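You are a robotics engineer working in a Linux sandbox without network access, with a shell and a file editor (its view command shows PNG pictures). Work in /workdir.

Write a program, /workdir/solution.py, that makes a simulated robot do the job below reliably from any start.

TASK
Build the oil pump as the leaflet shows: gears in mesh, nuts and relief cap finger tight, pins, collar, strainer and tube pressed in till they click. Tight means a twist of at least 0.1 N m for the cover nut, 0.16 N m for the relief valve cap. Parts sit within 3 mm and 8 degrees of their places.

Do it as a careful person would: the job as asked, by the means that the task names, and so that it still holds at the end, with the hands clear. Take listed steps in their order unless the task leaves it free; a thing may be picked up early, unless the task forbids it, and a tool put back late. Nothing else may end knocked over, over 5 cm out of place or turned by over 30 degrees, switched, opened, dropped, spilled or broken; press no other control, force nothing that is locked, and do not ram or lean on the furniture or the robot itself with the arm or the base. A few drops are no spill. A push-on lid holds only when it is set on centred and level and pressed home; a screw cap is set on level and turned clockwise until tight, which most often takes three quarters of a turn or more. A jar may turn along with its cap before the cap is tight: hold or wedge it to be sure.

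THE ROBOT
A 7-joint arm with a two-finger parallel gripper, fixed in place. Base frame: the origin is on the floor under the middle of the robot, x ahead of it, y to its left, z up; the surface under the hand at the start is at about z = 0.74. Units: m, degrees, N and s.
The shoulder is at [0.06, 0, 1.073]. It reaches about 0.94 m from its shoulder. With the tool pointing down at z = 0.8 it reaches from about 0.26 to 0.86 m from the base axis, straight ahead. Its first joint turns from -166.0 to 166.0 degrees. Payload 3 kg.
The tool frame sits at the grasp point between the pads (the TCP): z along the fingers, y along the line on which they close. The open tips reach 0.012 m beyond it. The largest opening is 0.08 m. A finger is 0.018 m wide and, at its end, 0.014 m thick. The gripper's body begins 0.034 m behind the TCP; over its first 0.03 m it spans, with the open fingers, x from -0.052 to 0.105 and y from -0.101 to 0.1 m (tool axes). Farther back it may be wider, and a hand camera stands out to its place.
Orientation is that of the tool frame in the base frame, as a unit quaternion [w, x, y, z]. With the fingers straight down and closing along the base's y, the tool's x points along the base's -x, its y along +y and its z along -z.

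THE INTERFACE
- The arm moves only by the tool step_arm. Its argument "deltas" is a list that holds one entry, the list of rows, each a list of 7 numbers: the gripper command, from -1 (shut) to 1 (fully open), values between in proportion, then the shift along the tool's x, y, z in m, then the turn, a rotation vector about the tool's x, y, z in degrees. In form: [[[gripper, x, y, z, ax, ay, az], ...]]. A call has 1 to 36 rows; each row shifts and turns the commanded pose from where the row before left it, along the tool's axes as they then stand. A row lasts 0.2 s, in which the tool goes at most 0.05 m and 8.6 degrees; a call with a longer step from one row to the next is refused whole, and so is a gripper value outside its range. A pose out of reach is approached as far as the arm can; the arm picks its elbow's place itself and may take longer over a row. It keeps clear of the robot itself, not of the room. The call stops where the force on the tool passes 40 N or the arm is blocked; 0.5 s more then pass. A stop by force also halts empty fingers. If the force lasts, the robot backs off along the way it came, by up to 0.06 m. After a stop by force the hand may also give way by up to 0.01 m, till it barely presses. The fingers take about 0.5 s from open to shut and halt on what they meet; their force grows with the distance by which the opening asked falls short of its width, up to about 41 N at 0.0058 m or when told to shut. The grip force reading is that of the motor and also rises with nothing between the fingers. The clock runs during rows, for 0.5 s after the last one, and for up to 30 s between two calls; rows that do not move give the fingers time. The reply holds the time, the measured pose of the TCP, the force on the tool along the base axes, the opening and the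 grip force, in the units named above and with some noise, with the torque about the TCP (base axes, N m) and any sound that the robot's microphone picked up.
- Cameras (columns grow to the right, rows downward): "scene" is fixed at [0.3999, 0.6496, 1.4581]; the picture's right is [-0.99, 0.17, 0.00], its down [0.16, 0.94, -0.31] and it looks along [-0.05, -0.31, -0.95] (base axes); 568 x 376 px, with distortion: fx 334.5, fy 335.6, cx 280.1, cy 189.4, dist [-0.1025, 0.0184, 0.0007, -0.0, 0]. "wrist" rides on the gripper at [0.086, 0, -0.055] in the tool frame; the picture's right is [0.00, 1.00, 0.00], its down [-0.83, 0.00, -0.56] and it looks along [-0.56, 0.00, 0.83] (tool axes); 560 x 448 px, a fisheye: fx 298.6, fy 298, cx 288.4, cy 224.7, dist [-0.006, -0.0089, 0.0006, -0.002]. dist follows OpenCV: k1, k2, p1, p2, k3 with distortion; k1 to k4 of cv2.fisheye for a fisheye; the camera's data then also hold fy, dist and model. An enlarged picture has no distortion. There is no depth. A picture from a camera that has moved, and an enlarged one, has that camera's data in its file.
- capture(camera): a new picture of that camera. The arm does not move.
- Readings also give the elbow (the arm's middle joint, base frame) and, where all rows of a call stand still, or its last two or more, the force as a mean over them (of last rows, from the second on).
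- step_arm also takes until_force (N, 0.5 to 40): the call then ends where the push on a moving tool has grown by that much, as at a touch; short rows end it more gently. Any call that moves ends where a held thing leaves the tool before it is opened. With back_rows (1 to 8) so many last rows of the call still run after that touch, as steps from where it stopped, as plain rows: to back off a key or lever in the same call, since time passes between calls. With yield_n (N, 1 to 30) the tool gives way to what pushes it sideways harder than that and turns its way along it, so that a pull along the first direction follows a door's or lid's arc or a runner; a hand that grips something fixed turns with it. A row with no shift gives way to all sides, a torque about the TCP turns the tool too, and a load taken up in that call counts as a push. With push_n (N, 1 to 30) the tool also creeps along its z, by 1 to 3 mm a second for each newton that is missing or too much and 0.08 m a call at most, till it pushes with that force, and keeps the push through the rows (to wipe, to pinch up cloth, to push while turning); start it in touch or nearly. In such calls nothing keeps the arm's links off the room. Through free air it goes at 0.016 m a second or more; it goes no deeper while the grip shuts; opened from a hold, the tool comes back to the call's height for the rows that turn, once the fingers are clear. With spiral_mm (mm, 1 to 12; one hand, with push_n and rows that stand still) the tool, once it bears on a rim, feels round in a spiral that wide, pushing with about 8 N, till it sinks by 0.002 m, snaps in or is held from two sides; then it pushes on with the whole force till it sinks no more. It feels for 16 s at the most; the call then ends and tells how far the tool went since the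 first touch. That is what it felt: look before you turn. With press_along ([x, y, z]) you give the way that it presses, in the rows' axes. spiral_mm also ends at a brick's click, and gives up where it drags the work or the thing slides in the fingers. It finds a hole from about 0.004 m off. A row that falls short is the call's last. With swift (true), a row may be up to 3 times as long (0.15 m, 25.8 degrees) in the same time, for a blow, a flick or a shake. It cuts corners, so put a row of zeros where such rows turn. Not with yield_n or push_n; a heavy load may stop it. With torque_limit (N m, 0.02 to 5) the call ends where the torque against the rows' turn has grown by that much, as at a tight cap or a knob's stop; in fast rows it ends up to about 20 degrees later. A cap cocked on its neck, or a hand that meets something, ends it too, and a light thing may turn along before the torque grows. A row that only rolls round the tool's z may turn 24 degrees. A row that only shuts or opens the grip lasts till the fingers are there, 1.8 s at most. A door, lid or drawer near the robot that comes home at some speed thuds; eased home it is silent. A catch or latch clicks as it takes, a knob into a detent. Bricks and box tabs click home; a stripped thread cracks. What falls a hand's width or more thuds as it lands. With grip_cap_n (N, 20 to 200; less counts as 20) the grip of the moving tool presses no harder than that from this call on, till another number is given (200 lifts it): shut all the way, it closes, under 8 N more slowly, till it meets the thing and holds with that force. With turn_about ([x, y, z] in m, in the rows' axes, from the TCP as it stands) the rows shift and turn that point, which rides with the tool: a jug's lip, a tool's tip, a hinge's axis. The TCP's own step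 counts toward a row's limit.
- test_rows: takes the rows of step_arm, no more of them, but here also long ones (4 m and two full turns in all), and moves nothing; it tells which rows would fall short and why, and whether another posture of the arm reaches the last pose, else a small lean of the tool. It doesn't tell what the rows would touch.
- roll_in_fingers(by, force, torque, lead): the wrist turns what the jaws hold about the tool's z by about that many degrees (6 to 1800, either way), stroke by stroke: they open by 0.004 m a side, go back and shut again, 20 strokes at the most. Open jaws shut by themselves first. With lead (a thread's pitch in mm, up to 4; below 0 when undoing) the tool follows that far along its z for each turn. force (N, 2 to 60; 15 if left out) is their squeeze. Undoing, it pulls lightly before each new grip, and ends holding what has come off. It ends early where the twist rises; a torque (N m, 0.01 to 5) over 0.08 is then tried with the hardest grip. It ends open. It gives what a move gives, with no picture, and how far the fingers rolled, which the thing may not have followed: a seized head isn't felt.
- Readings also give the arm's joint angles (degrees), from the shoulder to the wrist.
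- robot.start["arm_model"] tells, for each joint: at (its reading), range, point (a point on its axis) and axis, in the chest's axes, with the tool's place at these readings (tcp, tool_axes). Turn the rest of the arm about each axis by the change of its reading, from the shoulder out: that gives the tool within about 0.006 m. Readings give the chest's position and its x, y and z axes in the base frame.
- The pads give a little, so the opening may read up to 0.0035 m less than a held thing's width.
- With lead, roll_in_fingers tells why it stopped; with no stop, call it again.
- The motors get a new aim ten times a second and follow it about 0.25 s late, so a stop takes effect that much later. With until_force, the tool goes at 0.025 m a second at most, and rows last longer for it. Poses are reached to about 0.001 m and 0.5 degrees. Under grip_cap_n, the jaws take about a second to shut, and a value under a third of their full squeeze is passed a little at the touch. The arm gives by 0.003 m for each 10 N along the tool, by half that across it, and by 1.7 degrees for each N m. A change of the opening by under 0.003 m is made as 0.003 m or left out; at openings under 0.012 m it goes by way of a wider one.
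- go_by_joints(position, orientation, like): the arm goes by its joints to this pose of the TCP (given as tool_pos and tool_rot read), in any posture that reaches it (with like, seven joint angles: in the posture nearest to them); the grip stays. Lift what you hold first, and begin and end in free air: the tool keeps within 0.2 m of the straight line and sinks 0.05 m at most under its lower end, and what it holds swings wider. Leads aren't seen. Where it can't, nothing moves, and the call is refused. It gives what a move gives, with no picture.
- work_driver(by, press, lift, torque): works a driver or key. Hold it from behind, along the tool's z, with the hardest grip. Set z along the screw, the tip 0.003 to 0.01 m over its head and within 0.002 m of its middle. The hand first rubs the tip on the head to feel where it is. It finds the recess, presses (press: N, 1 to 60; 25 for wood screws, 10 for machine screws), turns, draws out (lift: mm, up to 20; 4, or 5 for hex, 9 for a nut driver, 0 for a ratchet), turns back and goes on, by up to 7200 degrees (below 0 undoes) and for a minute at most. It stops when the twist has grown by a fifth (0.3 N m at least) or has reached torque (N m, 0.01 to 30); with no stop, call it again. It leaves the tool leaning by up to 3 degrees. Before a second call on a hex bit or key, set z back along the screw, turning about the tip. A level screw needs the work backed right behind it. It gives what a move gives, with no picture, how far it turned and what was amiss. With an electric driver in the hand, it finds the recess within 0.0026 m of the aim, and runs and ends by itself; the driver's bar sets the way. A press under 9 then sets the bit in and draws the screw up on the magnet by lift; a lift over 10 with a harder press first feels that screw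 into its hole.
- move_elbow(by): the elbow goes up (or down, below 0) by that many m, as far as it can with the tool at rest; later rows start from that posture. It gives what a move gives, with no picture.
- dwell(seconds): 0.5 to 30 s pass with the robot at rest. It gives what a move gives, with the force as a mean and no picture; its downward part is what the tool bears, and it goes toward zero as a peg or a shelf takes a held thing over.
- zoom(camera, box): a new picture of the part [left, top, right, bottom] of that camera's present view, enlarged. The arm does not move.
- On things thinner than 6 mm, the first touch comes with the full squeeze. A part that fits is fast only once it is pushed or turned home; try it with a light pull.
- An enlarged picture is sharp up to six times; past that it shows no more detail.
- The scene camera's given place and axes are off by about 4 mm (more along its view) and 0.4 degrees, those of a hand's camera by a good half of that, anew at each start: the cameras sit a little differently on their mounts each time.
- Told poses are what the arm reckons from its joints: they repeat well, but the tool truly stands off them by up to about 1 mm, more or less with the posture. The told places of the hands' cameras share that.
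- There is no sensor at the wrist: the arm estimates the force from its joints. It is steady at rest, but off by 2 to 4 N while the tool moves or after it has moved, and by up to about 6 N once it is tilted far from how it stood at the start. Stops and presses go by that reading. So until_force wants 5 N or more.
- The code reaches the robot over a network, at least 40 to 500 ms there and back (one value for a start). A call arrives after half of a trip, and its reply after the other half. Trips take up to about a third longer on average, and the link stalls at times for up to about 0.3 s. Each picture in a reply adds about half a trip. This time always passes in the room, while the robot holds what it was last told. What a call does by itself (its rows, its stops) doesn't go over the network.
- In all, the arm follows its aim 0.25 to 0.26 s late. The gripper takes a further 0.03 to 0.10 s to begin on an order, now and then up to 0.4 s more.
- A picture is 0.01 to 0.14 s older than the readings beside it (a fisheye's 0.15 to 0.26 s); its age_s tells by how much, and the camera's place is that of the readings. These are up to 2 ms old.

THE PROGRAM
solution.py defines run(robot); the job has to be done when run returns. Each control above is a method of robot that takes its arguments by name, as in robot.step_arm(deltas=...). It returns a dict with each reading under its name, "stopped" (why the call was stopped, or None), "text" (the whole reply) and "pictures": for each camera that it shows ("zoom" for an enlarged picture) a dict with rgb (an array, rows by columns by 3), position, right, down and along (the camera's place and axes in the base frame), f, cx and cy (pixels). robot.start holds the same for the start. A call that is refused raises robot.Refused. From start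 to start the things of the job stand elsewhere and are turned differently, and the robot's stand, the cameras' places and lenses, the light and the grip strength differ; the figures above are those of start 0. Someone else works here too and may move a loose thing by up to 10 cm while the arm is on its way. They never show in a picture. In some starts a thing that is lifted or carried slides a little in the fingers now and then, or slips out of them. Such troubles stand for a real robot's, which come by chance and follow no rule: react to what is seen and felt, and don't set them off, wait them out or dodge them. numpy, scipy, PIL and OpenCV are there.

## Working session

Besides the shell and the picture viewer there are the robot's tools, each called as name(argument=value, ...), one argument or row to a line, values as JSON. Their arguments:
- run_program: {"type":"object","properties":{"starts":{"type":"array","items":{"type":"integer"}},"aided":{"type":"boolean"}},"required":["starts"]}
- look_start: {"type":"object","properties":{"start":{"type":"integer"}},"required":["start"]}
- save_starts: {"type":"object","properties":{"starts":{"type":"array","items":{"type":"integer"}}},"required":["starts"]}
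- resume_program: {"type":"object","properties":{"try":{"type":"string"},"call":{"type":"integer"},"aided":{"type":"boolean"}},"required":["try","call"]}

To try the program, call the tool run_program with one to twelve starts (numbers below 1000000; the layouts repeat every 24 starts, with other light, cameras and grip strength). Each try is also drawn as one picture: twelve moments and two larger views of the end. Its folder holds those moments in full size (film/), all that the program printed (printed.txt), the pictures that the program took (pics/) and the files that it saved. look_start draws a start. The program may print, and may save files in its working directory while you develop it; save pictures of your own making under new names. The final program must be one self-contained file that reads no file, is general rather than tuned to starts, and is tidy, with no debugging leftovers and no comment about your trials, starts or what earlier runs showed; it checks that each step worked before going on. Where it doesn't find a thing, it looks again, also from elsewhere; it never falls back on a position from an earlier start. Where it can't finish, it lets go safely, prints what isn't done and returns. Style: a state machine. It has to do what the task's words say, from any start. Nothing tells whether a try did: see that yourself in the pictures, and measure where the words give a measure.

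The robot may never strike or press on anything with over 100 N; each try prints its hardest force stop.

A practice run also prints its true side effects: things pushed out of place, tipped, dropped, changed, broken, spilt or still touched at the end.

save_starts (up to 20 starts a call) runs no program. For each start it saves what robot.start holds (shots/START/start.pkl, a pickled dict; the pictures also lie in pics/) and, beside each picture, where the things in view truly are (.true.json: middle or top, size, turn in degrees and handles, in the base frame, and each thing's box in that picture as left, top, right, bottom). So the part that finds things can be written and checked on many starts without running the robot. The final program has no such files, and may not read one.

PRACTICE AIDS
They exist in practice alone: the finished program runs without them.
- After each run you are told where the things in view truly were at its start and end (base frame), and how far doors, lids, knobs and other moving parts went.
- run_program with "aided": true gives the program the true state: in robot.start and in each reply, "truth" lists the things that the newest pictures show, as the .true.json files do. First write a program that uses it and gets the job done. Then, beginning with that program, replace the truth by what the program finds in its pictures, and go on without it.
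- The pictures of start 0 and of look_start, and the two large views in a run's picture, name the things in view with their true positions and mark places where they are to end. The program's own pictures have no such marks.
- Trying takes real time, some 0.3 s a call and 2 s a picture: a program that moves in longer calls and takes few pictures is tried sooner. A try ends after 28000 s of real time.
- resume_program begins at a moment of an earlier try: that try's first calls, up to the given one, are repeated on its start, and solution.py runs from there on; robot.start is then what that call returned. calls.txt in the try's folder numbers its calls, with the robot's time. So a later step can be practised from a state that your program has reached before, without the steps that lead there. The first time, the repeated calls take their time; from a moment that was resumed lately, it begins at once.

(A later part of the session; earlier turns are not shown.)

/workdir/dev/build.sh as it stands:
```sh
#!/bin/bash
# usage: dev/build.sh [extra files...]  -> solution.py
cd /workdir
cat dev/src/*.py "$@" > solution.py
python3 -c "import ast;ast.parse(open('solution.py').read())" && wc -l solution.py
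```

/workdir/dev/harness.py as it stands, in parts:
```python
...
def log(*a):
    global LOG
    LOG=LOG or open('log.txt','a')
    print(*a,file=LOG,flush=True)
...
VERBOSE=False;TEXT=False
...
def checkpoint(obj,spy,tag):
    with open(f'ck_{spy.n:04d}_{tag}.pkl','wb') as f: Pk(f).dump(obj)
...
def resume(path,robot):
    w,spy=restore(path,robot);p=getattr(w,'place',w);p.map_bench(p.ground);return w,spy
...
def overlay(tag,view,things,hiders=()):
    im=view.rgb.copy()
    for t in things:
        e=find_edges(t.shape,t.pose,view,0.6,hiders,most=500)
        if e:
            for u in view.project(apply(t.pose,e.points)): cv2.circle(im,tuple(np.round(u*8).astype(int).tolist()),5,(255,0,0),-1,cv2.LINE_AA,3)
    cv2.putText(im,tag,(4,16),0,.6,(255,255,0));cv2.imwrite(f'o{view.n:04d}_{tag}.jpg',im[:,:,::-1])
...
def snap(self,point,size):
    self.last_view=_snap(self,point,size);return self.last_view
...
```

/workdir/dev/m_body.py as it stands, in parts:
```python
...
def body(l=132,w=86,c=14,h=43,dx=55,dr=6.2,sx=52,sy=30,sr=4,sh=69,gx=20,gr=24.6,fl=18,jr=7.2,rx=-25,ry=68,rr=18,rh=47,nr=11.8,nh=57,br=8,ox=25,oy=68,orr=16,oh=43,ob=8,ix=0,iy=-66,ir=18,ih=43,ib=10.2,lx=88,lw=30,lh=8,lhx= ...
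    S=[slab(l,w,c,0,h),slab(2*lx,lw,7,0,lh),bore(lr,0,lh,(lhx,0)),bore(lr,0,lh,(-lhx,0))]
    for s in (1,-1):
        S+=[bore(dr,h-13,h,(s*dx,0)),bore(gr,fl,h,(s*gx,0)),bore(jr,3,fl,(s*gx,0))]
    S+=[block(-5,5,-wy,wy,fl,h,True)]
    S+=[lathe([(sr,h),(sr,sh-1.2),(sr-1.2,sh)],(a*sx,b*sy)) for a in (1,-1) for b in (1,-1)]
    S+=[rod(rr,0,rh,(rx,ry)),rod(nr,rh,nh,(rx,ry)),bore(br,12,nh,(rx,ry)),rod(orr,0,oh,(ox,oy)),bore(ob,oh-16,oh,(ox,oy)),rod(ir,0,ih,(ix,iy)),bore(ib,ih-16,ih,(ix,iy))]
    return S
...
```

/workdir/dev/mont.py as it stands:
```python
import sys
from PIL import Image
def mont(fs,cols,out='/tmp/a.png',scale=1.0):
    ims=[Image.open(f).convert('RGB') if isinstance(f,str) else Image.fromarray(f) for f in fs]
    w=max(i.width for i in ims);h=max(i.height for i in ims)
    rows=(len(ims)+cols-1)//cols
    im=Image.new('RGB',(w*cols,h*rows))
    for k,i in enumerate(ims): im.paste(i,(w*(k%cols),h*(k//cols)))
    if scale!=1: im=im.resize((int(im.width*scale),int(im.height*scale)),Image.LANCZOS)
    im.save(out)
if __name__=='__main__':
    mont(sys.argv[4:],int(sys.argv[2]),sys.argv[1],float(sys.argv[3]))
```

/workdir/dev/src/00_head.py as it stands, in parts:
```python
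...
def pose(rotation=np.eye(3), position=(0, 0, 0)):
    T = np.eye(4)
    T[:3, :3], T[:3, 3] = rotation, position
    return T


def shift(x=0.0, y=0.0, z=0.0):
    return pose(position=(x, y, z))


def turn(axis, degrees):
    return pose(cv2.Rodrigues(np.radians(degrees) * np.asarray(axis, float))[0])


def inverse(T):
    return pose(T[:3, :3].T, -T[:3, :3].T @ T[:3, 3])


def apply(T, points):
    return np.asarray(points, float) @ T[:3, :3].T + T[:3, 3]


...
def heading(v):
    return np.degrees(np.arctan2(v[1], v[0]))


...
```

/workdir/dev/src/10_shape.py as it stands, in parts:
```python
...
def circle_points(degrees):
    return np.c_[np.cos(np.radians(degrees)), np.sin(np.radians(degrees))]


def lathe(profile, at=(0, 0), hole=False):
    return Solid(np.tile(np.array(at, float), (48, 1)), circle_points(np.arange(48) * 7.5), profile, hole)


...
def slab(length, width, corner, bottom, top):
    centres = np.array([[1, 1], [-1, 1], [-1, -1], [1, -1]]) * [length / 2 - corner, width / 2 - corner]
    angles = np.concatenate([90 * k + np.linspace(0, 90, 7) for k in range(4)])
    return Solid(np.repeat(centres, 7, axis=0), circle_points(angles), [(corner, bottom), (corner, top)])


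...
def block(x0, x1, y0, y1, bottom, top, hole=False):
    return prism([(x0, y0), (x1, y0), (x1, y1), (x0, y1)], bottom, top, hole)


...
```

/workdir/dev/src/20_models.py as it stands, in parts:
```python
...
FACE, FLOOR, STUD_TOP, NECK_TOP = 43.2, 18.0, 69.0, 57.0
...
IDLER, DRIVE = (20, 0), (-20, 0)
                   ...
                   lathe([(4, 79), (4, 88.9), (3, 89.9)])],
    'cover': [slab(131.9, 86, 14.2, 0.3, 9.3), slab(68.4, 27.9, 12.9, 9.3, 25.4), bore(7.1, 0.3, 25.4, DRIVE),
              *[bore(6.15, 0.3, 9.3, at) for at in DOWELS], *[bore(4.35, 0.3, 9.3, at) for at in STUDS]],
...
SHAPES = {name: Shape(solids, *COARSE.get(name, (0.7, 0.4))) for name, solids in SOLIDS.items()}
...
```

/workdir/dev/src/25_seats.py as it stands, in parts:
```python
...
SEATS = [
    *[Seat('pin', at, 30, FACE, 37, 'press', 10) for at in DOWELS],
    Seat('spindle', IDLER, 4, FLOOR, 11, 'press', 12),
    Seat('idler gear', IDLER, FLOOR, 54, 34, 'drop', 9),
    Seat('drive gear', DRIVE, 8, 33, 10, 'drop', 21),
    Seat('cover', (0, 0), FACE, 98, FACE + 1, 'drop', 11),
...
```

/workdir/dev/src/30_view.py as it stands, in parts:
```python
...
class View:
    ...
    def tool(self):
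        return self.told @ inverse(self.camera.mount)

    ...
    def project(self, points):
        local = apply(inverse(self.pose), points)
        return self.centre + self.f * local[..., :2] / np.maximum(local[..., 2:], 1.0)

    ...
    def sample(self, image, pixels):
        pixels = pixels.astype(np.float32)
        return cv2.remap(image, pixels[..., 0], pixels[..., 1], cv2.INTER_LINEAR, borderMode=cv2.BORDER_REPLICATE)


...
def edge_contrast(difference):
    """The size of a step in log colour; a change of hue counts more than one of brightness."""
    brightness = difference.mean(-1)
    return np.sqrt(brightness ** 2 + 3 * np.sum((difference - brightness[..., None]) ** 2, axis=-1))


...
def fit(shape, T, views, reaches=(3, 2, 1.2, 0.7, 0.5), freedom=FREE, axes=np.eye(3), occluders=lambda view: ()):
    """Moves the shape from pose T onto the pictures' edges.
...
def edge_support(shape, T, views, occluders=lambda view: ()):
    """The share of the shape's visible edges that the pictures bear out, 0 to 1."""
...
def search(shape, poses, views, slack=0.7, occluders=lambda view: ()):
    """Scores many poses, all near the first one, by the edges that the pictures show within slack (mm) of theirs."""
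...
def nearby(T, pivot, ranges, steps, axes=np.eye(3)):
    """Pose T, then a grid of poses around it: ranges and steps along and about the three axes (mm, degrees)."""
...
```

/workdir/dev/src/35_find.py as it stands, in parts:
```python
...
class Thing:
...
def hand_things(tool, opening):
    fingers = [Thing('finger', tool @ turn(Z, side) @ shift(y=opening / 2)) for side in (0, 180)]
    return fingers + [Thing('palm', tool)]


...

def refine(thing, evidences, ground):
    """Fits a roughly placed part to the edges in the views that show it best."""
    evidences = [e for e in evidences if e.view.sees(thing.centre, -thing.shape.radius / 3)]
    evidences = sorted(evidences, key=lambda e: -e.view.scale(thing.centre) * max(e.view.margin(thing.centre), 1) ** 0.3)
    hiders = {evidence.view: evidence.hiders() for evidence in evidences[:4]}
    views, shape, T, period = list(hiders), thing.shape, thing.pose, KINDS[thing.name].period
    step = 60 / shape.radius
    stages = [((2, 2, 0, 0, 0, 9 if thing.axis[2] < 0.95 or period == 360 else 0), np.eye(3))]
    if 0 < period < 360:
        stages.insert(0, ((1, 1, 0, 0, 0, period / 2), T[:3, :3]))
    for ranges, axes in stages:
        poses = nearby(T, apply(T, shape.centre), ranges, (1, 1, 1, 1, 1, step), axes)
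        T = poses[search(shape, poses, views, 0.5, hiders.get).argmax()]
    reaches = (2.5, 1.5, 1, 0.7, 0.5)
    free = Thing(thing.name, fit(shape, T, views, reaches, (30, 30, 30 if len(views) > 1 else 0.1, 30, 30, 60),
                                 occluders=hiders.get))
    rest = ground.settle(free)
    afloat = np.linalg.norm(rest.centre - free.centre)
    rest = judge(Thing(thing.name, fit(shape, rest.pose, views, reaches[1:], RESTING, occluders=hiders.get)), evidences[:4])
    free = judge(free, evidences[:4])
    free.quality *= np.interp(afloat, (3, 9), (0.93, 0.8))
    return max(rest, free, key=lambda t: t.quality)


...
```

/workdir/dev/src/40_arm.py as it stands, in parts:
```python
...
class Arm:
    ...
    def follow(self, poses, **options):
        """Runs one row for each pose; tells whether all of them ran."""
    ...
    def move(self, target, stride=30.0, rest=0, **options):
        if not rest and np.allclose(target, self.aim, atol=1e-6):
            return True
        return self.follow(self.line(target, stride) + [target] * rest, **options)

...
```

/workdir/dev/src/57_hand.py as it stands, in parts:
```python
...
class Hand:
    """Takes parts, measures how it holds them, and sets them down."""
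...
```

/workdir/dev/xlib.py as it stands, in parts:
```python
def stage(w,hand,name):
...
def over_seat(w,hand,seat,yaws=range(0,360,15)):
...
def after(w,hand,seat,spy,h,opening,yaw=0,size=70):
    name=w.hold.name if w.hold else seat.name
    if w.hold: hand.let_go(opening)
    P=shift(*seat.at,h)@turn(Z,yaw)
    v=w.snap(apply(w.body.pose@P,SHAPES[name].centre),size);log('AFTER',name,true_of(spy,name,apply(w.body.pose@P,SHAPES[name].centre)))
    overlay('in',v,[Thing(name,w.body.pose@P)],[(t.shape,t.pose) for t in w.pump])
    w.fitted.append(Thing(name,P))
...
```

```bash
cd /workdir; cut -c1-260 runs/016_start7/log.txt
```

```text
   [133 t153.9] step_arm 3 {} p [355.5 473.6 808.8] F [-0.4  0.1 -0.5] M [0.   0.1  0.05] w 10.7 g 35  
[54.73  0.01 44.81]
   [134 t155.1] step_arm 3 {} p [355.4 473.7 807.7] F [-0.1  0.1  0.1] M [0.06 0.04 0.  ] w 10.7 g 35  
cmd 43.5 [54.76 -0.13 43.71] [-0.12  0.1   0.06]
   [135 t156.3] step_arm 3 {} p [355.3 473.4 806.8] F [-0.3 -0.4  0.2] M [ 0.07  0.09 -0.07] w 10.7 g 35  
cmd 42.5 [55.01  0.05 42.81] [-0.28 -0.4   0.19]
   [136 t157.4] step_arm 3 {} p [355.3 473.4 806.3] F [-0.  -0.7  1.4] M [ 0.13  0.03 -0.05] w 10.7 g 35  
cmd 41.5 [55.01  0.05 42.31] [-0.03 -0.7   1.38]
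   [137 t158.6] step_arm 3 {} p [355.3 473.3 805.7] F [ 0.1 -0.6  2.3] M [ 0.13  0.07 -0.06] w 10.7 g 35  
cmd 40.5 [55.07  0.13 41.71] [ 0.13 -0.61  2.29]
   [138 t159.8] step_arm 3 {} p [355.5 473.4 805. ] F [-0.1 -1.   3.8] M [ 0.16  0.08 -0.1 ] w 10.7 g 36  
cmd 39.5 [54.85  0.17 41.01] [-0.14 -1.01  3.82]
   [139 t161.0] step_arm 3 {} p [355.5 473.5 804.7] F [-0.3 -1.3  5. ] M [ 0.16  0.08 -0.11] w 10.7 g 34  
cmd 38.5 [54.79  0.09 40.71] [-0.31 -1.3   4.98]
   [140 t162.1] step_arm 3 {} p [355.1 473.4 804.2] F [-0.6 -2.   7. ] M [ 0.14  0.12 -0.09] w 10.7 g 35  
cmd 37.5 [55.18 -0.07 40.21] [-0.56 -1.98  6.99]
   [141 t163.3] step_arm 3 {} p [355.4 473.3 803.4] F [-0.2 -1.7  6.8] M [ 0.09  0.13 -0.08] w 10.7 g 35  
cmd 36.5 [54.99  0.19 39.41] [-0.24 -1.7   6.75]
   [142 t164.5] step_arm 3 {} p [355.5 473.5 802.7] F [-0.8 -2.6  8.8] M [ 0.09  0.17 -0.1 ] w 10.7 g 35  
cmd 35.5 [54.79  0.09 38.71] [-0.75 -2.6   8.75]
   [143 t165.7] step_arm 3 {} p [355.5 473.5 802.5] F [-1.  -3.   9.8] M [ 0.08  0.17 -0.12] w 10.7 g 35  
cmd 34.5 [54.79  0.09 38.51] [-1.01 -3.05  9.83]
   [144 t166.8] step_arm 3 {} p [355.3 473.6 802.1] F [-1.1 -3.4 11.3] M [ 0.09  0.19 -0.06] w 10.7 g 34  
cmd 33.5 [54.9  -0.11 38.11] [-1.09 -3.35 11.31]
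   [145 t168.0] step_arm 3 {} p [355.3 473.6 801.9] F [-1.3 -3.7 12.2] M [ 0.07  0.18 -0.05] w 10.7 g 35  
cmd 32.5 [54.9  -0.11 37.91] [-1.26 -3.66 12.19]
   [146 t169.2] step_arm 3 {} p [355.5 473.3 798.8] F [-0.4 -2.1  8.6] M [ 0.01  0.25 -0.15] w 10.7 g 35  {'heard': 'snap'}
cmd 31.5 [54.91  0.25 34.81] [-0.41 -2.08  8.55]
   [147 t170.4] step_arm 3 {} p [355.5 473.4 797.9] F [-0.2 -2.   8.7] M [ 0.01  0.27 -0.18] w 10.7 g 35  
cmd 30.5 [54.86  0.17 33.91] [-0.19 -1.95  8.67]
   [148 t171.6] step_arm 3 {} p [355.5 473.4 797.9] F [-0.6 -2.7 10.7] M [-0.03  0.28 -0.17] w 10.7 g 35  
cmd 29.5 [54.82  0.2  33.91] [-0.62 -2.72 10.71]
   [149 t172.8] step_arm 3 {} p [355.5 473.4 797.8] F [-1.1 -3.4 12.8] M [-0.01  0.27 -0.16] w 10.7 g 35  
cmd 28.5 [54.82  0.2  33.81] [-1.11 -3.44 12.8 ]
   [150 t173.9] step_arm 3 {} p [355.6 473.4 797.7] F [-1.6 -4.2 15. ] M [-0.04  0.27 -0.17] w 10.7 g 34  
cmd 27.5 [54.74  0.25 33.71] [-1.57 -4.19 14.96]
   [151 t175.0] dwell  {} p [355.6 473.4 797.7] F [-1.6 -4.2 15. ] M [-0.04  0.27 -0.18] w 10.7 g 35  
truth [355. 473. 785.] yaw 120.0 tilt 178 {'foot_top_z': [0.774, 0.796]}
   [153 t176.0] step_arm 1 {} p [355.5 473.3 797.7] F [1.1 0.1 1.2] M [ 0.04  0.24 -0.19] w 10.7 g 35  
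   [154 t176.9] step_arm 1 {} p [355.5 473.2 797.6] F [ 0.8 -0.4  0.8] M [ 0.04  0.25 -0.17] w 20.7 g 0  
   [155 t178.3] step_arm 4 {} p [355.1 472.8 842.2] F [ 0.7  0.6 -0.7] M [0.16 0.24 0.04] w 20.7 g 0  
   [156 t179.4] dwell  {} p [355.1 473.  842.1] F [ 0.6  0.6 -0.6] M [0.15 0.24 0.02] w 20.7 g 0  
AFTER pin truth [355. 473. 785.] yaw 120.0 tilt 179 {'foot_top_z': [0.774, 0.796]}
   [158 t180.5] step_arm 1 {} p [355.2 473.  842.1] F [ 0.6  0.6 -0.6] M [0.14 0.23 0.06] w 0.0 g 27  
   [159 t181.9] step_arm 4 {} p [355.2 473.4 811.6] F [0.4 0.6 0.2] M [-0.18  0.17  0.06] w 0.0 g 27  
   [160 t184.1] step_arm 8 {'push_n': 30} p [355.4 474.1 807.7] F [-4.1 -5.6 23.3] M [-0.15  0.19  0.15] w 0.0 g 27  
[54.34 -0.56 67.76]
   [161 t185.2] dwell  {} p [355.4 474.1 807.7] F [-4.6 -6.1 28.4] M [-0.16  0.27  0.12] w 0.0 g 27  
[54.34 -0.56 67.76]
   [162 t186.1] step_arm 2 {} p [354.4 471.9 836.9] F [ 1.7  0.  -1. ] M [ 0.19  0.38 -0.01] w 0.0 g 28  
   [163 t187.2] dwell  {} p [354.5 472.2 837.2] F [ 1.8  0.  -0.8] M [ 0.2   0.43 -0.01] w 0.0 g 27  
truth [355. 473. 785.] yaw 120.0 tilt 179 {'foot_top_z': [0.774, 0.796]}
```

```bash
cd /workdir; sed -i "s/Seat('pin', at, 30, FACE, 37/Seat('pin', at, 34, FACE, 35/" dev/src/25_seats.py; cat >> dev/xlib.py <<'EOF'
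def steps(arm,at,where,hs,stop=18):
    for h in hs:
        arm.move(at(h),8,rest=1);log('cmd',h,where(),arm.force,arm.reply.get('heard') or '')
        if arm.force[2]>stop: break
EOF
cat > /tmp/x3.py <<'EOF'
def run(robot):
    global VERBOSE,TEXT
    w,spy=resume('/workdir/runs/016_start7/ck_0157_pin1.pkl',robot);arm=w.arm;P=w.planner;hand=Hand(w)
    w.fitted[0].pose[2,3]=34
    try:
        stage(w,hand,'pin');seat=SEATS[1];at,where,rise=over_seat(w,hand,seat)
        arm.move(at(seat.entry+1.5),8,rest=1);log(where())
        arm.follow([arm.aim]*3,push_n=20,spiral_mm=3);log(where());arm.aim=arm.tool.copy()
        after(w,hand,seat,spy,34,20);checkpoint(w,spy,'pin2')
        stage(w,hand,'spindle');seat=SEATS[2];at,where,rise=over_seat(w,hand,seat);checkpoint(w,spy,'overspindle')
        steps(arm,at,where,np.arange(22,-4,-1.5),22);h=where()[2];arm.move(arm.tool.copy())
        after(w,hand,seat,spy,h,24);checkpoint(w,spy,'spindle')
        stage(w,hand,'idler gear');seat=SEATS[3];at,where,rise=over_seat(w,hand,seat);checkpoint(w,spy,'overidler')
        steps(arm,at,where,np.arange(62,seat.home+rise,-2.),10)
        after(w,hand,seat,spy,18,56);checkpoint(w,spy,'idler')
    except Exception: log(traceback.format_exc());print('EXC')
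EOF
ls runs/016_start7/*.pkl; dev/build.sh dev/harness.py dev/xlib.py /tmp/x3.py
```

```text
runs/016_start7/ck_0157_pin1.pkl
1998 solution.py
```

resume_program(
  try="016_start7",
  call=157,
  aided=true,
)

```text
start 7: the program ran to its end; ended at 362 s after 165 calls; force stops 0; side effects: none; picture: runs/017_start7/film.png
truly, at the start (base frame, m): oil pump body middle [0.4, 0.505, 0.774], turned -144.0 degrees; idler gear middle [0.003, 0.756, 0.752], turned -67.0 degrees; drive gear middle [0.293, 0.63, 0.793], turned 154.0 degrees; pump cover middle [0.426, 0.201, 0.753], turned -144.0 degrees; relief plunger middle [0.102, 0.459, 0.751], turned -125.0 degrees; relief spring middle [0.234, 0.424, 0.755], turned -122.0 degrees; drive sprocket middle [0.476, 0.105, 0.748], turned -132.0 degrees; idler spindle middle [0.166, 0.564, 0.755], turned -1.0 degrees; dowel pin middle [0.229, 0.768, 0.746], turned -122.0 degrees; dowel pin middle [0.118, 0.407, 0.746], turned -76.0 degrees; cover nut middle [0.38, 0.278, 0.746], turned 9.0 degrees; cover nut middle [0.331, 0.378, 0.746], turned 66.0 degrees; cover nut middle [0.629, 0.421, 0.746], turned -25.0 degrees; relief valve cap middle [0.235, 0.352, 0.752], turned 87.0 degrees; retaining collar middle [0.585, 0.243, 0.754], turned -42.0 degrees; pickup strainer middle [0.704, 0.099, 0.76], turned 82.0 degrees
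truly, at the end (base frame, m): oil pump body middle [0.4, 0.505, 0.774], turned -144.0 degrees; idler gear middle [0.383, 0.494, 0.771], turned -126.0 degrees; drive gear middle [0.293, 0.63, 0.793], turned 154.0 degrees; pump cover middle [0.426, 0.201, 0.753], turned -144.0 degrees; relief spring middle [0.234, 0.424, 0.755], turned -122.0 degrees; drive sprocket middle [0.476, 0.105, 0.748], turned -132.0 degrees; idler spindle middle [0.384, 0.494, 0.771], turned 128.0 degrees; dowel pin middle [0.444, 0.538, 0.785], turned 68.0 degrees; dowel pin middle [0.355, 0.473, 0.785], turned 120.0 degrees; cover nut middle [0.38, 0.278, 0.746], turned 9.0 degrees; cover nut middle [0.331, 0.378, 0.746], turned 66.0 degrees; cover nut middle [0.629, 0.421, 0.746], turned -25.0 degrees; relief valve cap middle [0.235, 0.352, 0.752], turned 87.0 degrees; retaining collar middle [0.585, 0.243, 0.754], turned -42.0 degrees; pickup strainer middle [0.704, 0.099, 0.76], turned 82.0 degrees; outlet tube middle [0.486, 0.406, 0.751], turned 80.0 degrees
```

```bash
cd /workdir; cut -c1-250 runs/017_start7/log.txt
```

```text
 sight pin q0.57 at [228.2 767.  746.7] lean 90.3 -> pin q0.71 at [228.2 767.2 746.8] lean 89.8 truth [229. 768. 746.] yaw -122.0 tilt 90 {'foot_top_z': [0.74, 0.752]}
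   [165 t192.5] step_arm 6 {'until_force': 8} p [236.1 763.2 756.6] F [ 0.6  1.3 -0.7] M [ 0.    0.13 -0.05] w 25.5 g 0  
 inspect pin support 0.9464852073282063 moved [-0.62  0.08  1.57] turned [-0.05  4.7  -0.12] centre in tool [-2.82  0.07 14.79] world [226.54 768.03 775.4 ] lean 85.4 truth [229. 768. 776.] yaw -165.0 tilt 90 {'foot_top_z': [0.77, 0.782]}
lean 0.0
 inspect pin support 0.9266723451425669 moved [-0.85  0.03 -1.16] turned [-0.02 -0.38 -0.07] centre in tool [-3.67  0.1  13.63] world [-48.33 617.99 777.24] lean 0.5 truth [-47. 618. 778.] yaw 160.0 tilt 178 {'foot_top_z': [0.766, 0.789]}
   [181 t207.8] step_arm 3 {'until_force': 8} p [-56.3 619.  766.5] F [ 1.1  1.3 -1.7] M [ 0.05 -0.2  -0.21] w 10.4 g 35  
   [182 t209.6] step_arm 6 {'until_force': 5} p [-56.7 618.9 761.3] F [ 0.3  1.5 -1. ] M [ 0.03 -0.23 -0.14] w 10.4 g 35  
pin q1.00 at [-48.5 617.3 751.7] lean 0.5
 sight pin q1.00 at [-48.5 617.3 751.7] lean 0.5 -> pin q0.78 at [-46.9 617.3 751.7] lean 0.3 truth [-46. 618. 751.] yaw 160.0 tilt 180 {'foot_top_z': [0.74, 0.762]}
   [191 t221.3] step_arm 6 {'until_force': 8} p [-46.3 618.1 764. ] F [ 0.   0.8 -0.3] M [0.07 0.1  0.11] w 26.3 g 0  
 inspect pin support 0.9204323191792144 moved [ 0.04 -0.01 -0.14] turned [ 0.31 -0.21 -0.05] centre in tool [ 0.06 -0.02 12.8 ] world [-47.16 617.39 781.08] lean 0.6 truth [-47. 617. 781.] yaw 160.0 tilt 180 {'foot_top_z': [0.77, 0.792]}
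body moved [-0.13 -0.69 -0.  ] [ 0.    0.   -0.01] support 0.8467312457299929
 inspect pin support 0.934868067594462 moved [-0.01  0.02  0.01] turned [ 0.05 -0.27 -0.06] centre in tool [ 0.05 -0.   12.81] world [444.11 537.43 810.04] lean 0.4 truth [445. 538. 809.] yaw 68.0 tilt 180 {'foot_top_z': [0.798, 0.821]}
rise -1.611073790610476 home tool [443.71 536.44 798.51]
[-54.93   0.25  44.6 ]
   [206 t239.4] step_arm 3 {'push_n': 20, 'spiral_mm': 3} p [444.8 537.  797.7] F [-1.3 -2.2  8. ] M [0.18 0.   0.08] w 10.7 g 36 stopped in row 3: it sank and bears again, or is held from two sides;  {'the tool went since the first touch': [-0.0001,
[-55.59  -0.07  33.5 ]
AFTER pin truth [444. 538. 785.] yaw 68.0 tilt 179 {'foot_top_z': [0.774, 0.796]}
 sight spindle q0.74 at [165.  562.7 756. ] lean 90.2 -> spindle q0.96 at [165.4 562.8 756. ] lean 90.3 truth [166. 564. 755.] yaw -1.0 tilt 90 {'foot_top_z': [0.748, 0.762]}
   [217 t252.2] step_arm 6 {'until_force': 8} p [163.9 558.5 764.4] F [ 0.2 -0.3 -2. ] M [-0.09  0.08 -0.13] w 27.8 g 0  
 inspect spindle support 0.9723748274570957 moved [0.44 0.1  0.02] turned [0.02 0.06 0.17] centre in tool [-0.46 -0.01 10.25] world [165.2  562.19 785.36] lean 89.6 truth [166. 563. 784.] yaw 114.0 tilt 90 {'foot_top_z': [0.777, 0.791]}
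lean 2.0
 inspect spindle support 0.917682122457103 moved [-0.58  0.04  0.4 ] turned [-0.04 -0.17 -0.08] centre in tool [-1.04  0.03 10.65] world [-59.72 638.45 790.57] lean 2.2 truth [-59. 639. 790.] yaw -156.0 tilt 178 {'foot_top_z': [0.765, 0.816]}
   [233 t267.9] step_arm 3 {'until_force': 8} p [-66.9 634.9 774.6] F [ 1.2  1.  -2.6] M [ 0.14 -0.1  -0.15] w 12.9 g 35  
   [234 t269.7] step_arm 6 {'until_force': 5} p [-67.  634.6 770.8] F [1.5 0.5 0.3] M [ 0.16 -0.36 -0.03] w 12.9 g 35  
spindle q1.00 at [-59.6 637.9 765.7] lean 0.1
 sight spindle q1.00 at [-59.6 637.9 765.7] lean 0.1 -> spindle q0.87 at [-59.9 637.8 765.7] lean 0.1 truth [-59. 638. 765.] yaw -156.0 tilt 180 {'foot_top_z': [0.74, 0.79]}
   [245 t282.8] step_arm 6 {'until_force': 8} p [-59.2 638.3 790.6] F [ 0.9 -0.2  0.2] M [ 0.08  0.2  -0.04] w 28.9 g 0  
 inspect spindle support 0.9436919526520541 moved [-0.16  0.24 -0.33] turned [-0.55 -0.29  0.14] centre in tool [ 0.15  0.22 25.18] world [-60.21 637.66 795.34] lean 0.7 truth [-59. 638. 795.] yaw -156.0 tilt 179 {'foot_top_z': [0.769, 0.82]}
body moved [ 0.16  0.82 -0.  ] [ 0.   -0.   -0.03] support 0.8425005368084719
 inspect spindle support 0.8163698641033666 moved [ 0.55 -0.08 -0.43] turned [ 0.09 -0.34 -0.17] centre in tool [ 0.7   0.15 24.75] world [382.36 492.6  801.3 ] lean 0.2 truth [384. 493. 800.] yaw 129.0 tilt 179 {'foot_top_z': [0.775, 0.825]}
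rise 2.631370182956857 home tool [383.84 494.02 794.41]
cmd 22.0 [20.   -0.05 22.56] [ 1.3 -0.3  0. ] 
cmd 20.5 [20.14 -0.02 20.36] [ 1.6 -0.3 -0.1] 
cmd 19.0 [20.08 -0.1  19.36] [ 1.3 -0.1  0.2] 
cmd 17.5 [19.86 -0.07 17.76] [ 1.2 -0.4  0.4] 
cmd 16.0 [20.23 -0.21 15.96] [ 0.  -0.5  0. ] 
cmd 14.5 [20.1  -0.25 14.96] [ 0.7 -0.8  0.3] 
cmd 13.0 [19.88 -0.21 13.16] [ 0.9 -0.9  0.6] 
cmd 11.5 [19.99 -0.41 11.86] [ 1.3 -0.6  0.7] 
cmd 10.0 [20.22 -0.08 10.36] [ 1.  -0.4  0.5] 
cmd 8.5 [20.36 -0.06  8.76] [ 1.1 -0.1  0.6] 
cmd 7.0 [19.94 -0.13  8.06] [ 0.5 -0.5  3.2] 
cmd 5.5 [19.94 -0.13  7.96] [ 0.1 -1.1  6.1] 
cmd 4.0 [19.89 -0.21  7.96] [-0.4 -1.7  8.2] 
cmd 2.5 [19.41 -0.36  7.76] [-0.6 -2.2 11.7] 
cmd 1.0 [19.08 -0.51  7.65] [-0.4 -1.5 13.4] 
   [273 t309.7] step_arm 2 {} p [384.6 494.6 796.1] F [-2.4 -4.3 15.1] M [0.13 0.22 0.04] w 12.9 g 35  {'heard': 'snap'}
cmd -0.5 [19.75 -0.26  6.15] [-2.4 -4.3 15.1] snap
cmd -2.0 [19.75 -0.26  6.15] [-2.1 -4.1 17.9] 
cmd -3.5 [19.46 -0.19  5.45] [-2.3 -4.9 19.2] 
AFTER spindle truth [384. 494. 771.] yaw 128.0 tilt 180 {'foot_top_z': [0.746, 0.796]}
 sight idler gear q0.70 at [  2.3 755.  753.1] lean 0.4 -> idler gear q0.85 at [  2.6 755.3 753. ] lean 0.4 truth [  3. 756. 752.] yaw -67.0 tilt 0 {'foot_top_z': [0.74, 0.765]}
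   [288 t327.3] step_arm 6 {'until_force': 8} p [  3.4 755.5 767.7] F [ 0.4  0.2 -0.7] M [-0.07  0.16  0.08] w 59.9 g 0  
 inspect idler gear support 0.8320751854299049 moved [-0.35 -0.04  0.02] turned [-0.06  0.25 -0.05] centre in tool [-0.47 -0.01 15.46] world [  2.26 755.6  782.64] lean 0.2 truth [  3. 756. 782.] yaw -67.0 tilt 0 {'foot_top_z': [0.77, 0.795]}
body moved [-0.06 -0.32 -0.  ] [ 0.   -0.    0.03] support 0.8213684323250177
 inspect idler gear support 0.8441898254983442 moved [-0.07 -0.02  0.09] turned [ 0.11 -0.05  0.1 ] centre in tool [-0.54 -0.03 15.55] world [382.93 493.21 832.68] lean 0.1 truth [383. 493. 832.] yaw -126.0 tilt 0 {'foot_top_z': [0.82, 0.845]}
rise 10.044198019214377 home tool [382.4  493.08 786.72]
cmd 62.0 [19.86  0.3  61.61] [ 1.6  0.  -2.5] 
cmd 60.0 [19.95  0.24 60.01] [ 0.5  0.3 -2.3] 
cmd 58.0 [19.67  0.2  57.81] [ 0.8 -0.1 -1.4] 
cmd 56.0 [19.81  0.22 56.31] [ 1.  -0.3 -2.3] 
cmd 54.0 [19.93  0.38 54.31] [ 0.7 -0.7 -2. ] 
cmd 52.0 [19.59  0.26 52.01] [ 0.3 -0.3 -2. ] 
cmd 50.0 [19.69  0.06 50.21] [ 0.5 -0.2 -1.8] 
cmd 48.0 [19.73  0.28 47.51] [ 0.6  0.7 -1.9] 
cmd 46.0 [19.7   0.06 46.01] [ 0.4  0.6 -1.7] 
cmd 44.0 [19.73  0.28 44.21] [ 0.5  0.4 -1.5] 
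cmd 42.0 [19.73  0.28 42.21] [ 0.5  0.6 -1.7] 
cmd 40.0 [19.64 -0.03 39.91] [ 1.   0.7 -2. ] 
cmd 38.0 [19.48  0.09 38.31] [ 1.1  0.5 -1.9] 
cmd 36.0 [19.54  0.17 35.61] [ 0.5  0.1 -1. ] 
cmd 34.0 [19.6   0.25 34.01] [ 0.7  0.1 -1.3] 
cmd 32.0 [19.82  0.22 31.51] [ 1.3  0.5 -1.2] 
cmd 30.0 [19.48  0.09 29.81] [ 1.1  0.7 -1.4] 
AFTER idler gear truth [383. 494. 771.] yaw -126.0 tilt 0 {'foot_top_z': [0.758, 0.783]}
```

```bash
cd /workdir; sed -i "s/Seat('spindle', IDLER, 4, FLOOR, 11/Seat('spindle', IDLER, 6, FLOOR, 10/" dev/src/25_seats.py; cat >> dev/xlib.py <<'EOF'
def phase(w,part,v,period,extra=()):
    T=w.body.pose@part.pose
    hid=[(t.shape,t.pose) for t in hand_things(v.tool,v.opening)+([Thing(w.hold.name,v.tool@w.hold.pose)] if w.hold else [])+[t for t,p in zip(w.pump,[None]+w.fitted) if p is not part]]
    ps=nearby(T,T[:3,3],(0,0,0,0,0,period/2),(1,1,1,1,1,1));sc=search(part.shape,ps,[v],0.4,lambda _:hid);T=ps[sc.argmax()]
    T=fit(part.shape,T,[v],(1,.6,.4),(1,1,1,.01,.01,10),occluders=lambda _:hid);overlay('phase',v,[Thing(part.name,T)],hid)
    P=inverse(w.body.pose)@T;log('phase',part.name,P[:3,3],heading(P[:3,0]),'scores',sc.max(),np.median(sc),sc.min(),'support',edge_support(part.shape,T,[v],lambda _:hid));return P
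EOF
cat > /tmp/x3.py <<'EOF'
def run(robot):
    global VERBOSE,TEXT
    w,spy=resume(CK,robot);arm=w.arm;P=w.planner;hand=Hand(w)
    try:
        idler=w.fitted[-1];v=w.snap(apply(w.body.pose,[*IDLER,40]),80);idler.pose=phase(w,idler,v,36)
        stage(w,hand,'drive gear');seat=SEATS[4];th=18-heading(idler.pose[:3,0])
        at,where,rise=over_seat(w,hand,seat,th+36*np.arange(10));checkpoint(w,spy,'overdrive')
        steps(arm,at,where,np.arange(38,seat.home+max(rise,-3),-2.),10);h=where()[2]
        after(w,hand,seat,spy,8,24,th,110);d=w.fitted[-1];d.pose=phase(w,d,w.last_view,36);checkpoint(w,spy,'drive')
        stage(w,hand,'cover');seat=SEATS[5];at,where,rise=over_seat(w,hand,seat,[0]);checkpoint(w,spy,'overcover')
        steps(arm,at,where,np.arange(102,38,-2.),10);h=where()[2]
        after(w,hand,seat,spy,FACE,40,0,180);checkpoint(w,spy,'cover')
    except Exception: log(traceback.format_exc());print('EXC')
EOF
cat > dev/go.sh <<'EOF'
#!/bin/bash
# usage: dev/go.sh RUN tag experiment.py   -> builds, prints the call number to resume at
cd /workdir; f=$(ls runs/$1*/ck_*_$2.pkl | tail -1); echo "CK='/workdir/$f'" > /tmp/ck.py; shift; shift
dev/build.sh dev/harness.py dev/xlib.py /tmp/ck.py "$@"; echo $f
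EOF
chmod +x dev/go.sh; dev/go.sh 017 idler /tmp/x3.py
```

```text
2002 solution.py
runs/017_start7/ck_0322_idler.pkl
```

resume_program(
  try="017_start7",
  call=322,
  aided=true,
)

```text
start 7: the program ran to its end; ended at 448 s after 80 calls; force stops 0; side effects: none; picture: runs/018_start7/film.png
truly, at the start (base frame, m): oil pump body middle [0.4, 0.505, 0.774], turned -144.0 degrees; idler gear middle [0.003, 0.756, 0.752], turned -67.0 degrees; drive gear middle [0.293, 0.63, 0.793], turned 154.0 degrees; pump cover middle [0.426, 0.201, 0.753], turned -144.0 degrees; relief plunger middle [0.102, 0.459, 0.751], turned -125.0 degrees; relief spring middle [0.234, 0.424, 0.755], turned -122.0 degrees; drive sprocket middle [0.476, 0.105, 0.748], turned -132.0 degrees; idler spindle middle [0.166, 0.564, 0.755], turned -1.0 degrees; dowel pin middle [0.229, 0.768, 0.746], turned -122.0 degrees; dowel pin middle [0.118, 0.407, 0.746], turned -76.0 degrees; cover nut middle [0.38, 0.278, 0.746], turned 9.0 degrees; cover nut middle [0.331, 0.378, 0.746], turned 66.0 degrees; cover nut middle [0.629, 0.421, 0.746], turned -25.0 degrees; relief valve cap middle [0.235, 0.352, 0.752], turned 87.0 degrees; retaining collar middle [0.585, 0.243, 0.754], turned -42.0 degrees; pickup strainer middle [0.704, 0.099, 0.76], turned 82.0 degrees
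truly, at the end (base frame, m): oil pump body middle [0.4, 0.505, 0.774], turned -144.0 degrees; drive gear middle [0.415, 0.517, 0.793], turned 144.0 degrees; pump cover middle [0.397, 0.503, 0.83], turned 35.0 degrees; relief spring middle [0.234, 0.424, 0.755], turned -122.0 degrees; drive sprocket middle [0.476, 0.105, 0.748], turned -132.0 degrees; dowel pin middle [0.444, 0.538, 0.785], turned 79.0 degrees; cover nut middle [0.38, 0.278, 0.746], turned 9.0 degrees; cover nut middle [0.331, 0.378, 0.746], turned 66.0 degrees; cover nut middle [0.535, 0.06, 0.746], turned -68.0 degrees; cover nut middle [0.629, 0.421, 0.746], turned -25.0 degrees; relief valve cap middle [0.235, 0.352, 0.752], turned 87.0 degrees; retaining collar middle [0.585, 0.243, 0.754], turned -42.0 degrees; pickup strainer middle [0.704, 0.099, 0.76], turned 82.0 degrees; outlet tube middle [0.486, 0.406, 0.751], turned 80.0 degrees; leaflet middle [0.623, 0.68, 0.873], turned -56.0 degrees; pump kit board middle [0.159, 0.612, 0.75], turned -45.0 degrees
```

```bash
cd /workdir; cut -c1-220 runs/018_start7/log.txt; python3 dev/mont.py /tmp/m.png 4 0.6 runs/018_start7/o*.jpg
```

```text
phase idler gear [20.06 -0.11 18.12] -18.387455268478007 scores 82.17450980392157 40.4 30.529411764705884 support 0.9106919060337354
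 sight drive gear q0.76 at [293.  629.2 793.6] lean 0.4 -> drive gear q0.80 at [292.7 629.6 793.6] lean 0.2 truth [293. 630. 793.] yaw 154.0 tilt 0 {'foot_top_z': [0.748, 0.838]}
   [331 t374.8] step_arm 13 {'until_force': 8} p [292.9 630.6 809.4] F [0.8 0.7 0. ] M [0.12 0.15 0.07] w 28.5 g 0  
 inspect drive gear support 0.7572610703896915 moved [-0.44  0.05 -0.02] turned [ 0.51 -0.09  0.21] centre in tool [-0.71 -0.15 16.62] world [292.76 629.09 823.39] lean 0.7 truth [293. 630. 823.] yaw 154.0 tilt 0 {'foot_
body moved [-0.03 -0.35 -0.  ] [0.   0.   0.02] support 0.8053543339591831
 inspect drive gear support 0.7668531699258305 moved [-0.26  0.03  0.24] turned [-0.16  0.31 -0.16] centre in tool [-0.96 -0.12 16.86] world [416.   516.76 833.33] lean 0.4 truth [416. 517. 833.] yaw 145.0 tilt 0 {'foot_
rise -13.719790138749545 home tool [414.29 516.35 810.5 ]
cmd 38.0 [-20.47   0.22  37.94] [ 1.4 -0.5 -2.8] 
cmd 36.0 [-20.33   0.24  35.84] [ 1.7 -0.6 -3.3] 
cmd 34.0 [-20.41   0.3   33.94] [ 1.1 -1.  -2.7] 
cmd 32.0 [-20.44   0.08  32.04] [ 1.3 -0.5 -3.5] 
cmd 30.0 [-20.38   0.16  30.24] [ 1.1 -1.  -3. ] 
cmd 28.0 [-20.38   0.16  28.04] [ 0.5 -1.2 -3. ] 
cmd 26.0 [-20.4    0.3   26.14] [ 0.5 -0.8 -1.9] 
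cmd 24.0 [-20.34   0.38  24.44] [ 0.3 -0.5 -2. ] 
cmd 22.0 [-20.34   0.38  21.84] [ 0.7 -0.3 -2.8] 
cmd 20.0 [-20.4    0.3   20.04] [ 0.  -0.3 -3.1] 
cmd 18.0 [-20.48   0.36  18.04] [ 0.7  0.1 -3. ] 
cmd 16.0 [-20.3    0.6   16.44] [ 0.9 -0.4 -2.6] 
cmd 14.0 [-20.47   0.2   14.04] [ 1.  -0.6 -2.6] 
cmd 12.0 [-20.42   0.44  12.24] [ 1.1  0.4 -2.7] 
cmd 10.0 [-20.23   0.18  10.34] [-0.1  0.2 -2.9] 
cmd 8.0 [-20.39   0.3    8.04] [ 1.1  0.5 -3.5] 
cmd 6.0 [-20.6    0.17   7.64] [0.5 0.3 0. ] 
AFTER drive gear truth [416. 517. 793.] yaw 144.0 tilt 0 {'foot_top_z': [0.748, 0.838]}
phase drive gear [-20.7   -0.27   7.99] 36.308948761495685 scores 73.88039215686274 44.96862745098039 37.62352941176471 support 0.7755824900014711
 sight cover q0.83 at [424.6 200.1 753.6] lean 0.3 -> cover q0.87 at [425.  200.3 753.4] lean 0.2 truth [426. 201. 753.] yaw -144.0 tilt 0 {'foot_top_z': [0.74, 0.766]}
   [371 t415.4] step_arm 6 {'until_force': 8} p [425.5 200.3 766.9] F [ 1.7 -0.4  0.4] M [0.07 0.28 0.03] w 41.4 g 0  
 inspect cover support 0.7971046718746284 moved [ 0.07 -0.18  0.02] turned [ 0.23 -0.12 -0.06] centre in tool [-0.47 -0.16 13.75] world [425.28 200.23 783.37] lean 0.3 truth [426. 201. 783.] yaw -143.0 tilt 0 {'foot_top_
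body moved [-0.13  0.41 -0.  ] [-0.    0.   -0.09] support 0.8380741515221267
 inspect cover support 0.7119558015530992 moved [-0.12  0.09  0.06] turned [-0.15 -0.11  0.14] centre in tool [-0.59 -0.08 13.81] world [399.36 504.46 866.95] lean 0.2 truth [400. 505. 867.] yaw 36.0 tilt 0 {'foot_top_z'
rise -3.979671810140303 home tool [399.38 505.19 810.54]
cmd 102.0 [  0.3   -0.44 102.13] [ 1.3  0.2 -5.1] 
cmd 100.0 [ 0.39 -0.14 99.93] [ 0.4  0.7 -4.6] 
cmd 98.0 [ 0.48 -0.2  97.93] [ 0.6  0.4 -4. ] 
cmd 96.0 [ 0.34 -0.22 95.83] [ 0.6  0.5 -2.9] 
cmd 94.0 [ 0.5  -0.34 94.33] [ 0.2  0.  -3.5] 
cmd 92.0 [ 0.42 -0.28 92.53] [ 0.7 -0.1 -3.6] 
cmd 90.0 [ 0.54 -0.12 90.33] [ 1.2  0.  -4. ] 
cmd 88.0 [ 0.23 -0.39 88.23] [ 1.   0.1 -4.5] 
cmd 86.0 [ 0.24 -0.03 86.53] [ 0.5  0.  -4.4] 
cmd 84.0 [ 0.24 -0.03 84.23] [ 0.8  1.2 -3.7] 
cmd 82.0 [ 0.07 -0.27 82.13] [ 0.4  0.7 -3.3] 
cmd 80.0 [-0.05 -0.29 81.43] [0.7 1.  0.4] 
cmd 78.0 [-0.1  -0.27 81.43] [-0.5 -0.9  4.3] 
cmd 76.0 [-0.35 -0.36 81.33] [-1.3 -2.2  7.7] 
cmd 74.0 [-0.62 -0.5  81.13] [-1.9 -2.8 11.1] 
AFTER cover truth [397. 503. 830.] yaw 35.0 tilt 14 {'foot_top_z': [0.8, 0.86]}
```

View /tmp/m.png

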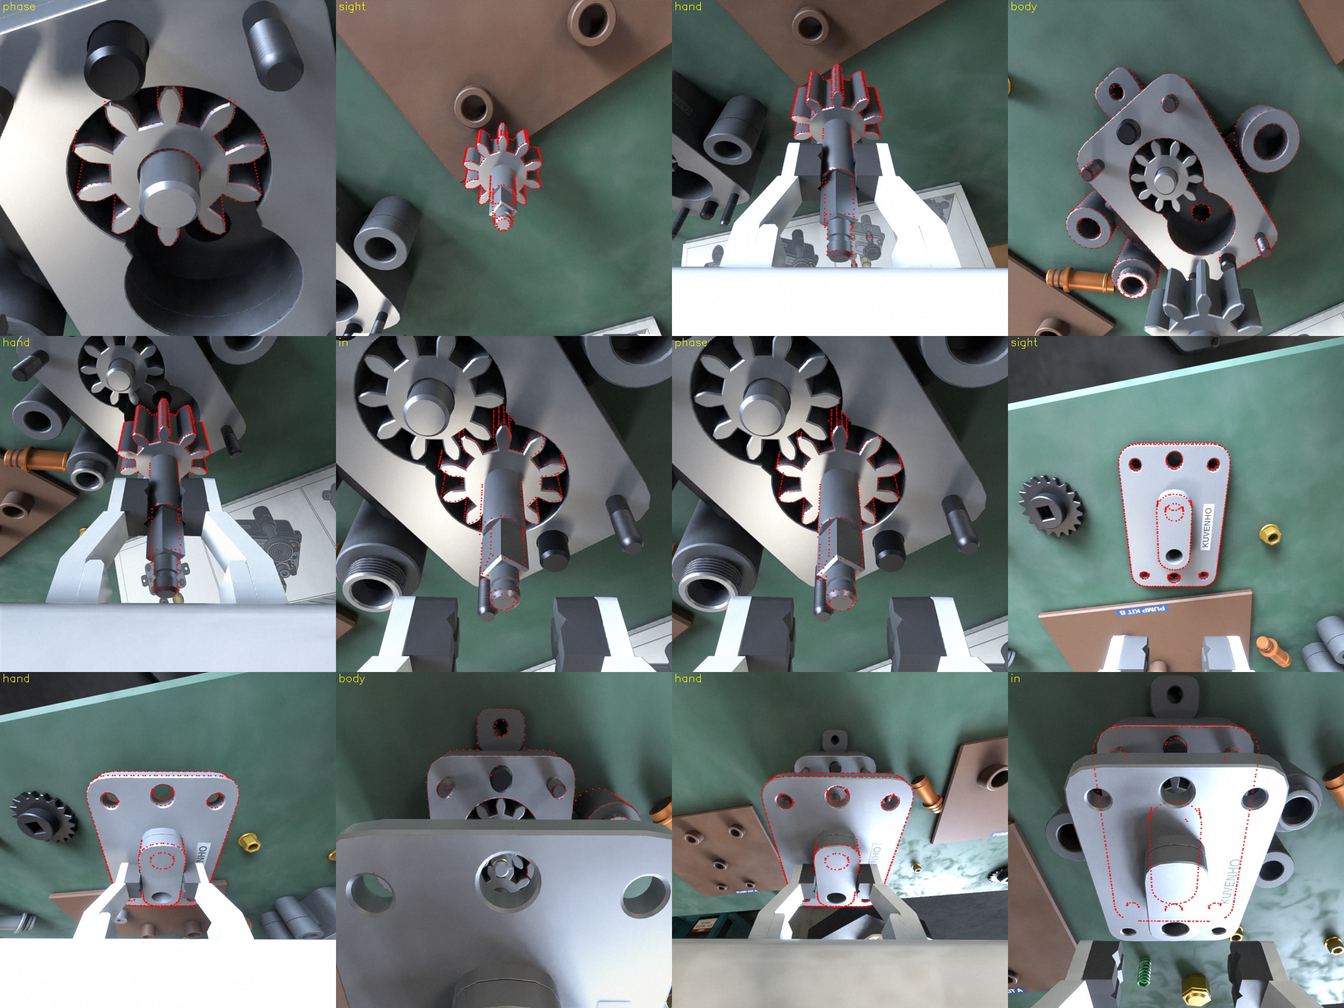

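```bash
cd /workdir; python3 - <<'EOF'
p='dev/src/35_find.py';s=open(p).read()
s=s.replace('''    reaches = (2.5, 1.5, 1, 0.7, 0.5)
    free = Thing(''','''    if thing.name == 'cover':
        T = max((T, T @ turn(Z, 180)), key=lambda U: shaft_hole_contrast(U, views))
    reaches = (2.5, 1.5, 1, 0.7, 0.5)
    free = Thing(''')
s=s.replace('''def refine(thing''','''def shaft_hole_contrast(T, views):
    """How clearly the views show the shaft's hole of a cover at that pose; its two ends differ in little else."""
    ring = np.c_[circle_points(np.arange(0, 360, 15)), np.zeros(24)]
    circles = apply(T @ shift(*DRIVE, SHAPES['cover'].high[2]), [4 * ring, 10 * ring])
    return sum(np.median(edge_contrast(np.subtract(*view.sample(view.logs, view.project(circles))))) for view in views)


def refine(thing''')
open(p,'w').write(s)
p='dev/src/20_models.py';s=open(p).read()
s=s.replace("""    'cover': [slab(131.9""","""    'square': [block(-5, 5, -5, 5, 63, 79), lathe([(4, 79), (4, 88.9), (3, 89.9)])],
    'cover': [slab(131.9""")
open(p,'w').write(s)
EOF
cat > /tmp/x3.py <<'EOF'
def run(robot):
    global VERBOSE,TEXT
    w,spy=resume(CK,robot);arm=w.arm;P=w.planner;hand=Hand(w)
    try:
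        w.fitted[-1].pose[:3,3]=(*DRIVE,8)
        stage(w,hand,'cover');seat=SEATS[5];at,where,rise=over_seat(w,hand,seat,[0]);checkpoint(w,spy,'overcover')
        steps(arm,at,where,np.arange(102,38,-2.),10);h=where()[2]
        after(w,hand,seat,spy,FACE,40,0,180);checkpoint(w,spy,'cover')
        stage(w,hand,'nut');seat=SEATS[6];at,where,rise=over_seat(w,hand,seat);checkpoint(w,spy,'overnut')
        steps(arm,at,where,np.arange(72,50,-1.),6);h=where()[2]
        checkpoint(w,spy,'onnut')
    except Exception: log(traceback.format_exc());print('EXC')
EOF
dev/go.sh 018 drive /tmp/x3.py
```

```text
2011 solution.py
runs/018_start7/ck_0364_drive.pkl
```

resume_program(
  try="018_start7",
  call=364,
  aided=true,
)

```text
start 7: the program ran to its end; ended at 497 s after 90 calls; force stops 0; side effects: op nut0 is still touched; picture: runs/019_start7/film.png
truly, at the start (base frame, m): oil pump body middle [0.4, 0.505, 0.774], turned -144.0 degrees; idler gear middle [0.003, 0.756, 0.752], turned -67.0 degrees; drive gear middle [0.293, 0.63, 0.793], turned 154.0 degrees; pump cover middle [0.426, 0.201, 0.753], turned -144.0 degrees; relief plunger middle [0.102, 0.459, 0.751], turned -125.0 degrees; relief spring middle [0.234, 0.424, 0.755], turned -122.0 degrees; drive sprocket middle [0.476, 0.105, 0.748], turned -132.0 degrees; idler spindle middle [0.166, 0.564, 0.755], turned -1.0 degrees; dowel pin middle [0.229, 0.768, 0.746], turned -122.0 degrees; dowel pin middle [0.118, 0.407, 0.746], turned -76.0 degrees; cover nut middle [0.38, 0.278, 0.746], turned 9.0 degrees; cover nut middle [0.331, 0.378, 0.746], turned 66.0 degrees; cover nut middle [0.629, 0.421, 0.746], turned -25.0 degrees; relief valve cap middle [0.235, 0.352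, 0.752], turned 87.0 degrees; retaining collar middle [0.585, 0.243, 0.754], turned -42.0 degrees; pickup strainer middle [0.704, 0.099, 0.76], turned 82.0 degrees
truly, at the end (base frame, m): oil pump body middle [0.4, 0.505, 0.774], turned -144.0 degrees; drive gear middle [0.416, 0.517, 0.793], turned 144.0 degrees; pump cover middle [0.4, 0.506, 0.797], turned -144.0 degrees; relief plunger middle [0.102, 0.459, 0.751], turned -125.0 degrees; relief spring middle [0.234, 0.424, 0.755], turned -122.0 degrees; drive sprocket middle [0.476, 0.105, 0.748], turned -132.0 degrees; dowel pin middle [0.355, 0.473, 0.785], turned 120.0 degrees; cover nut middle [0.375, 0.451, 0.807], turned 51.0 degrees; cover nut middle [0.331, 0.378, 0.746], turned 66.0 degrees; cover nut middle [0.629, 0.421, 0.746], turned -25.0 degrees; relief valve cap middle [0.235, 0.352, 0.752], turned 87.0 degrees; retaining collar middle [0.585, 0.243, 0.754], turned -42.0 degrees; pickup strainer middle [0.704, 0.099, 0.76], turned 82.0 degrees; outlet tube middle [0.486, 0.406, 0.751], turned 80.0 degrees; pump kit board middle [0.58, 0.283, 0.752], turned -45.0 degrees; pump kit board middle [0.159, 0.612, 0.75], turned -45.0 degrees
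```

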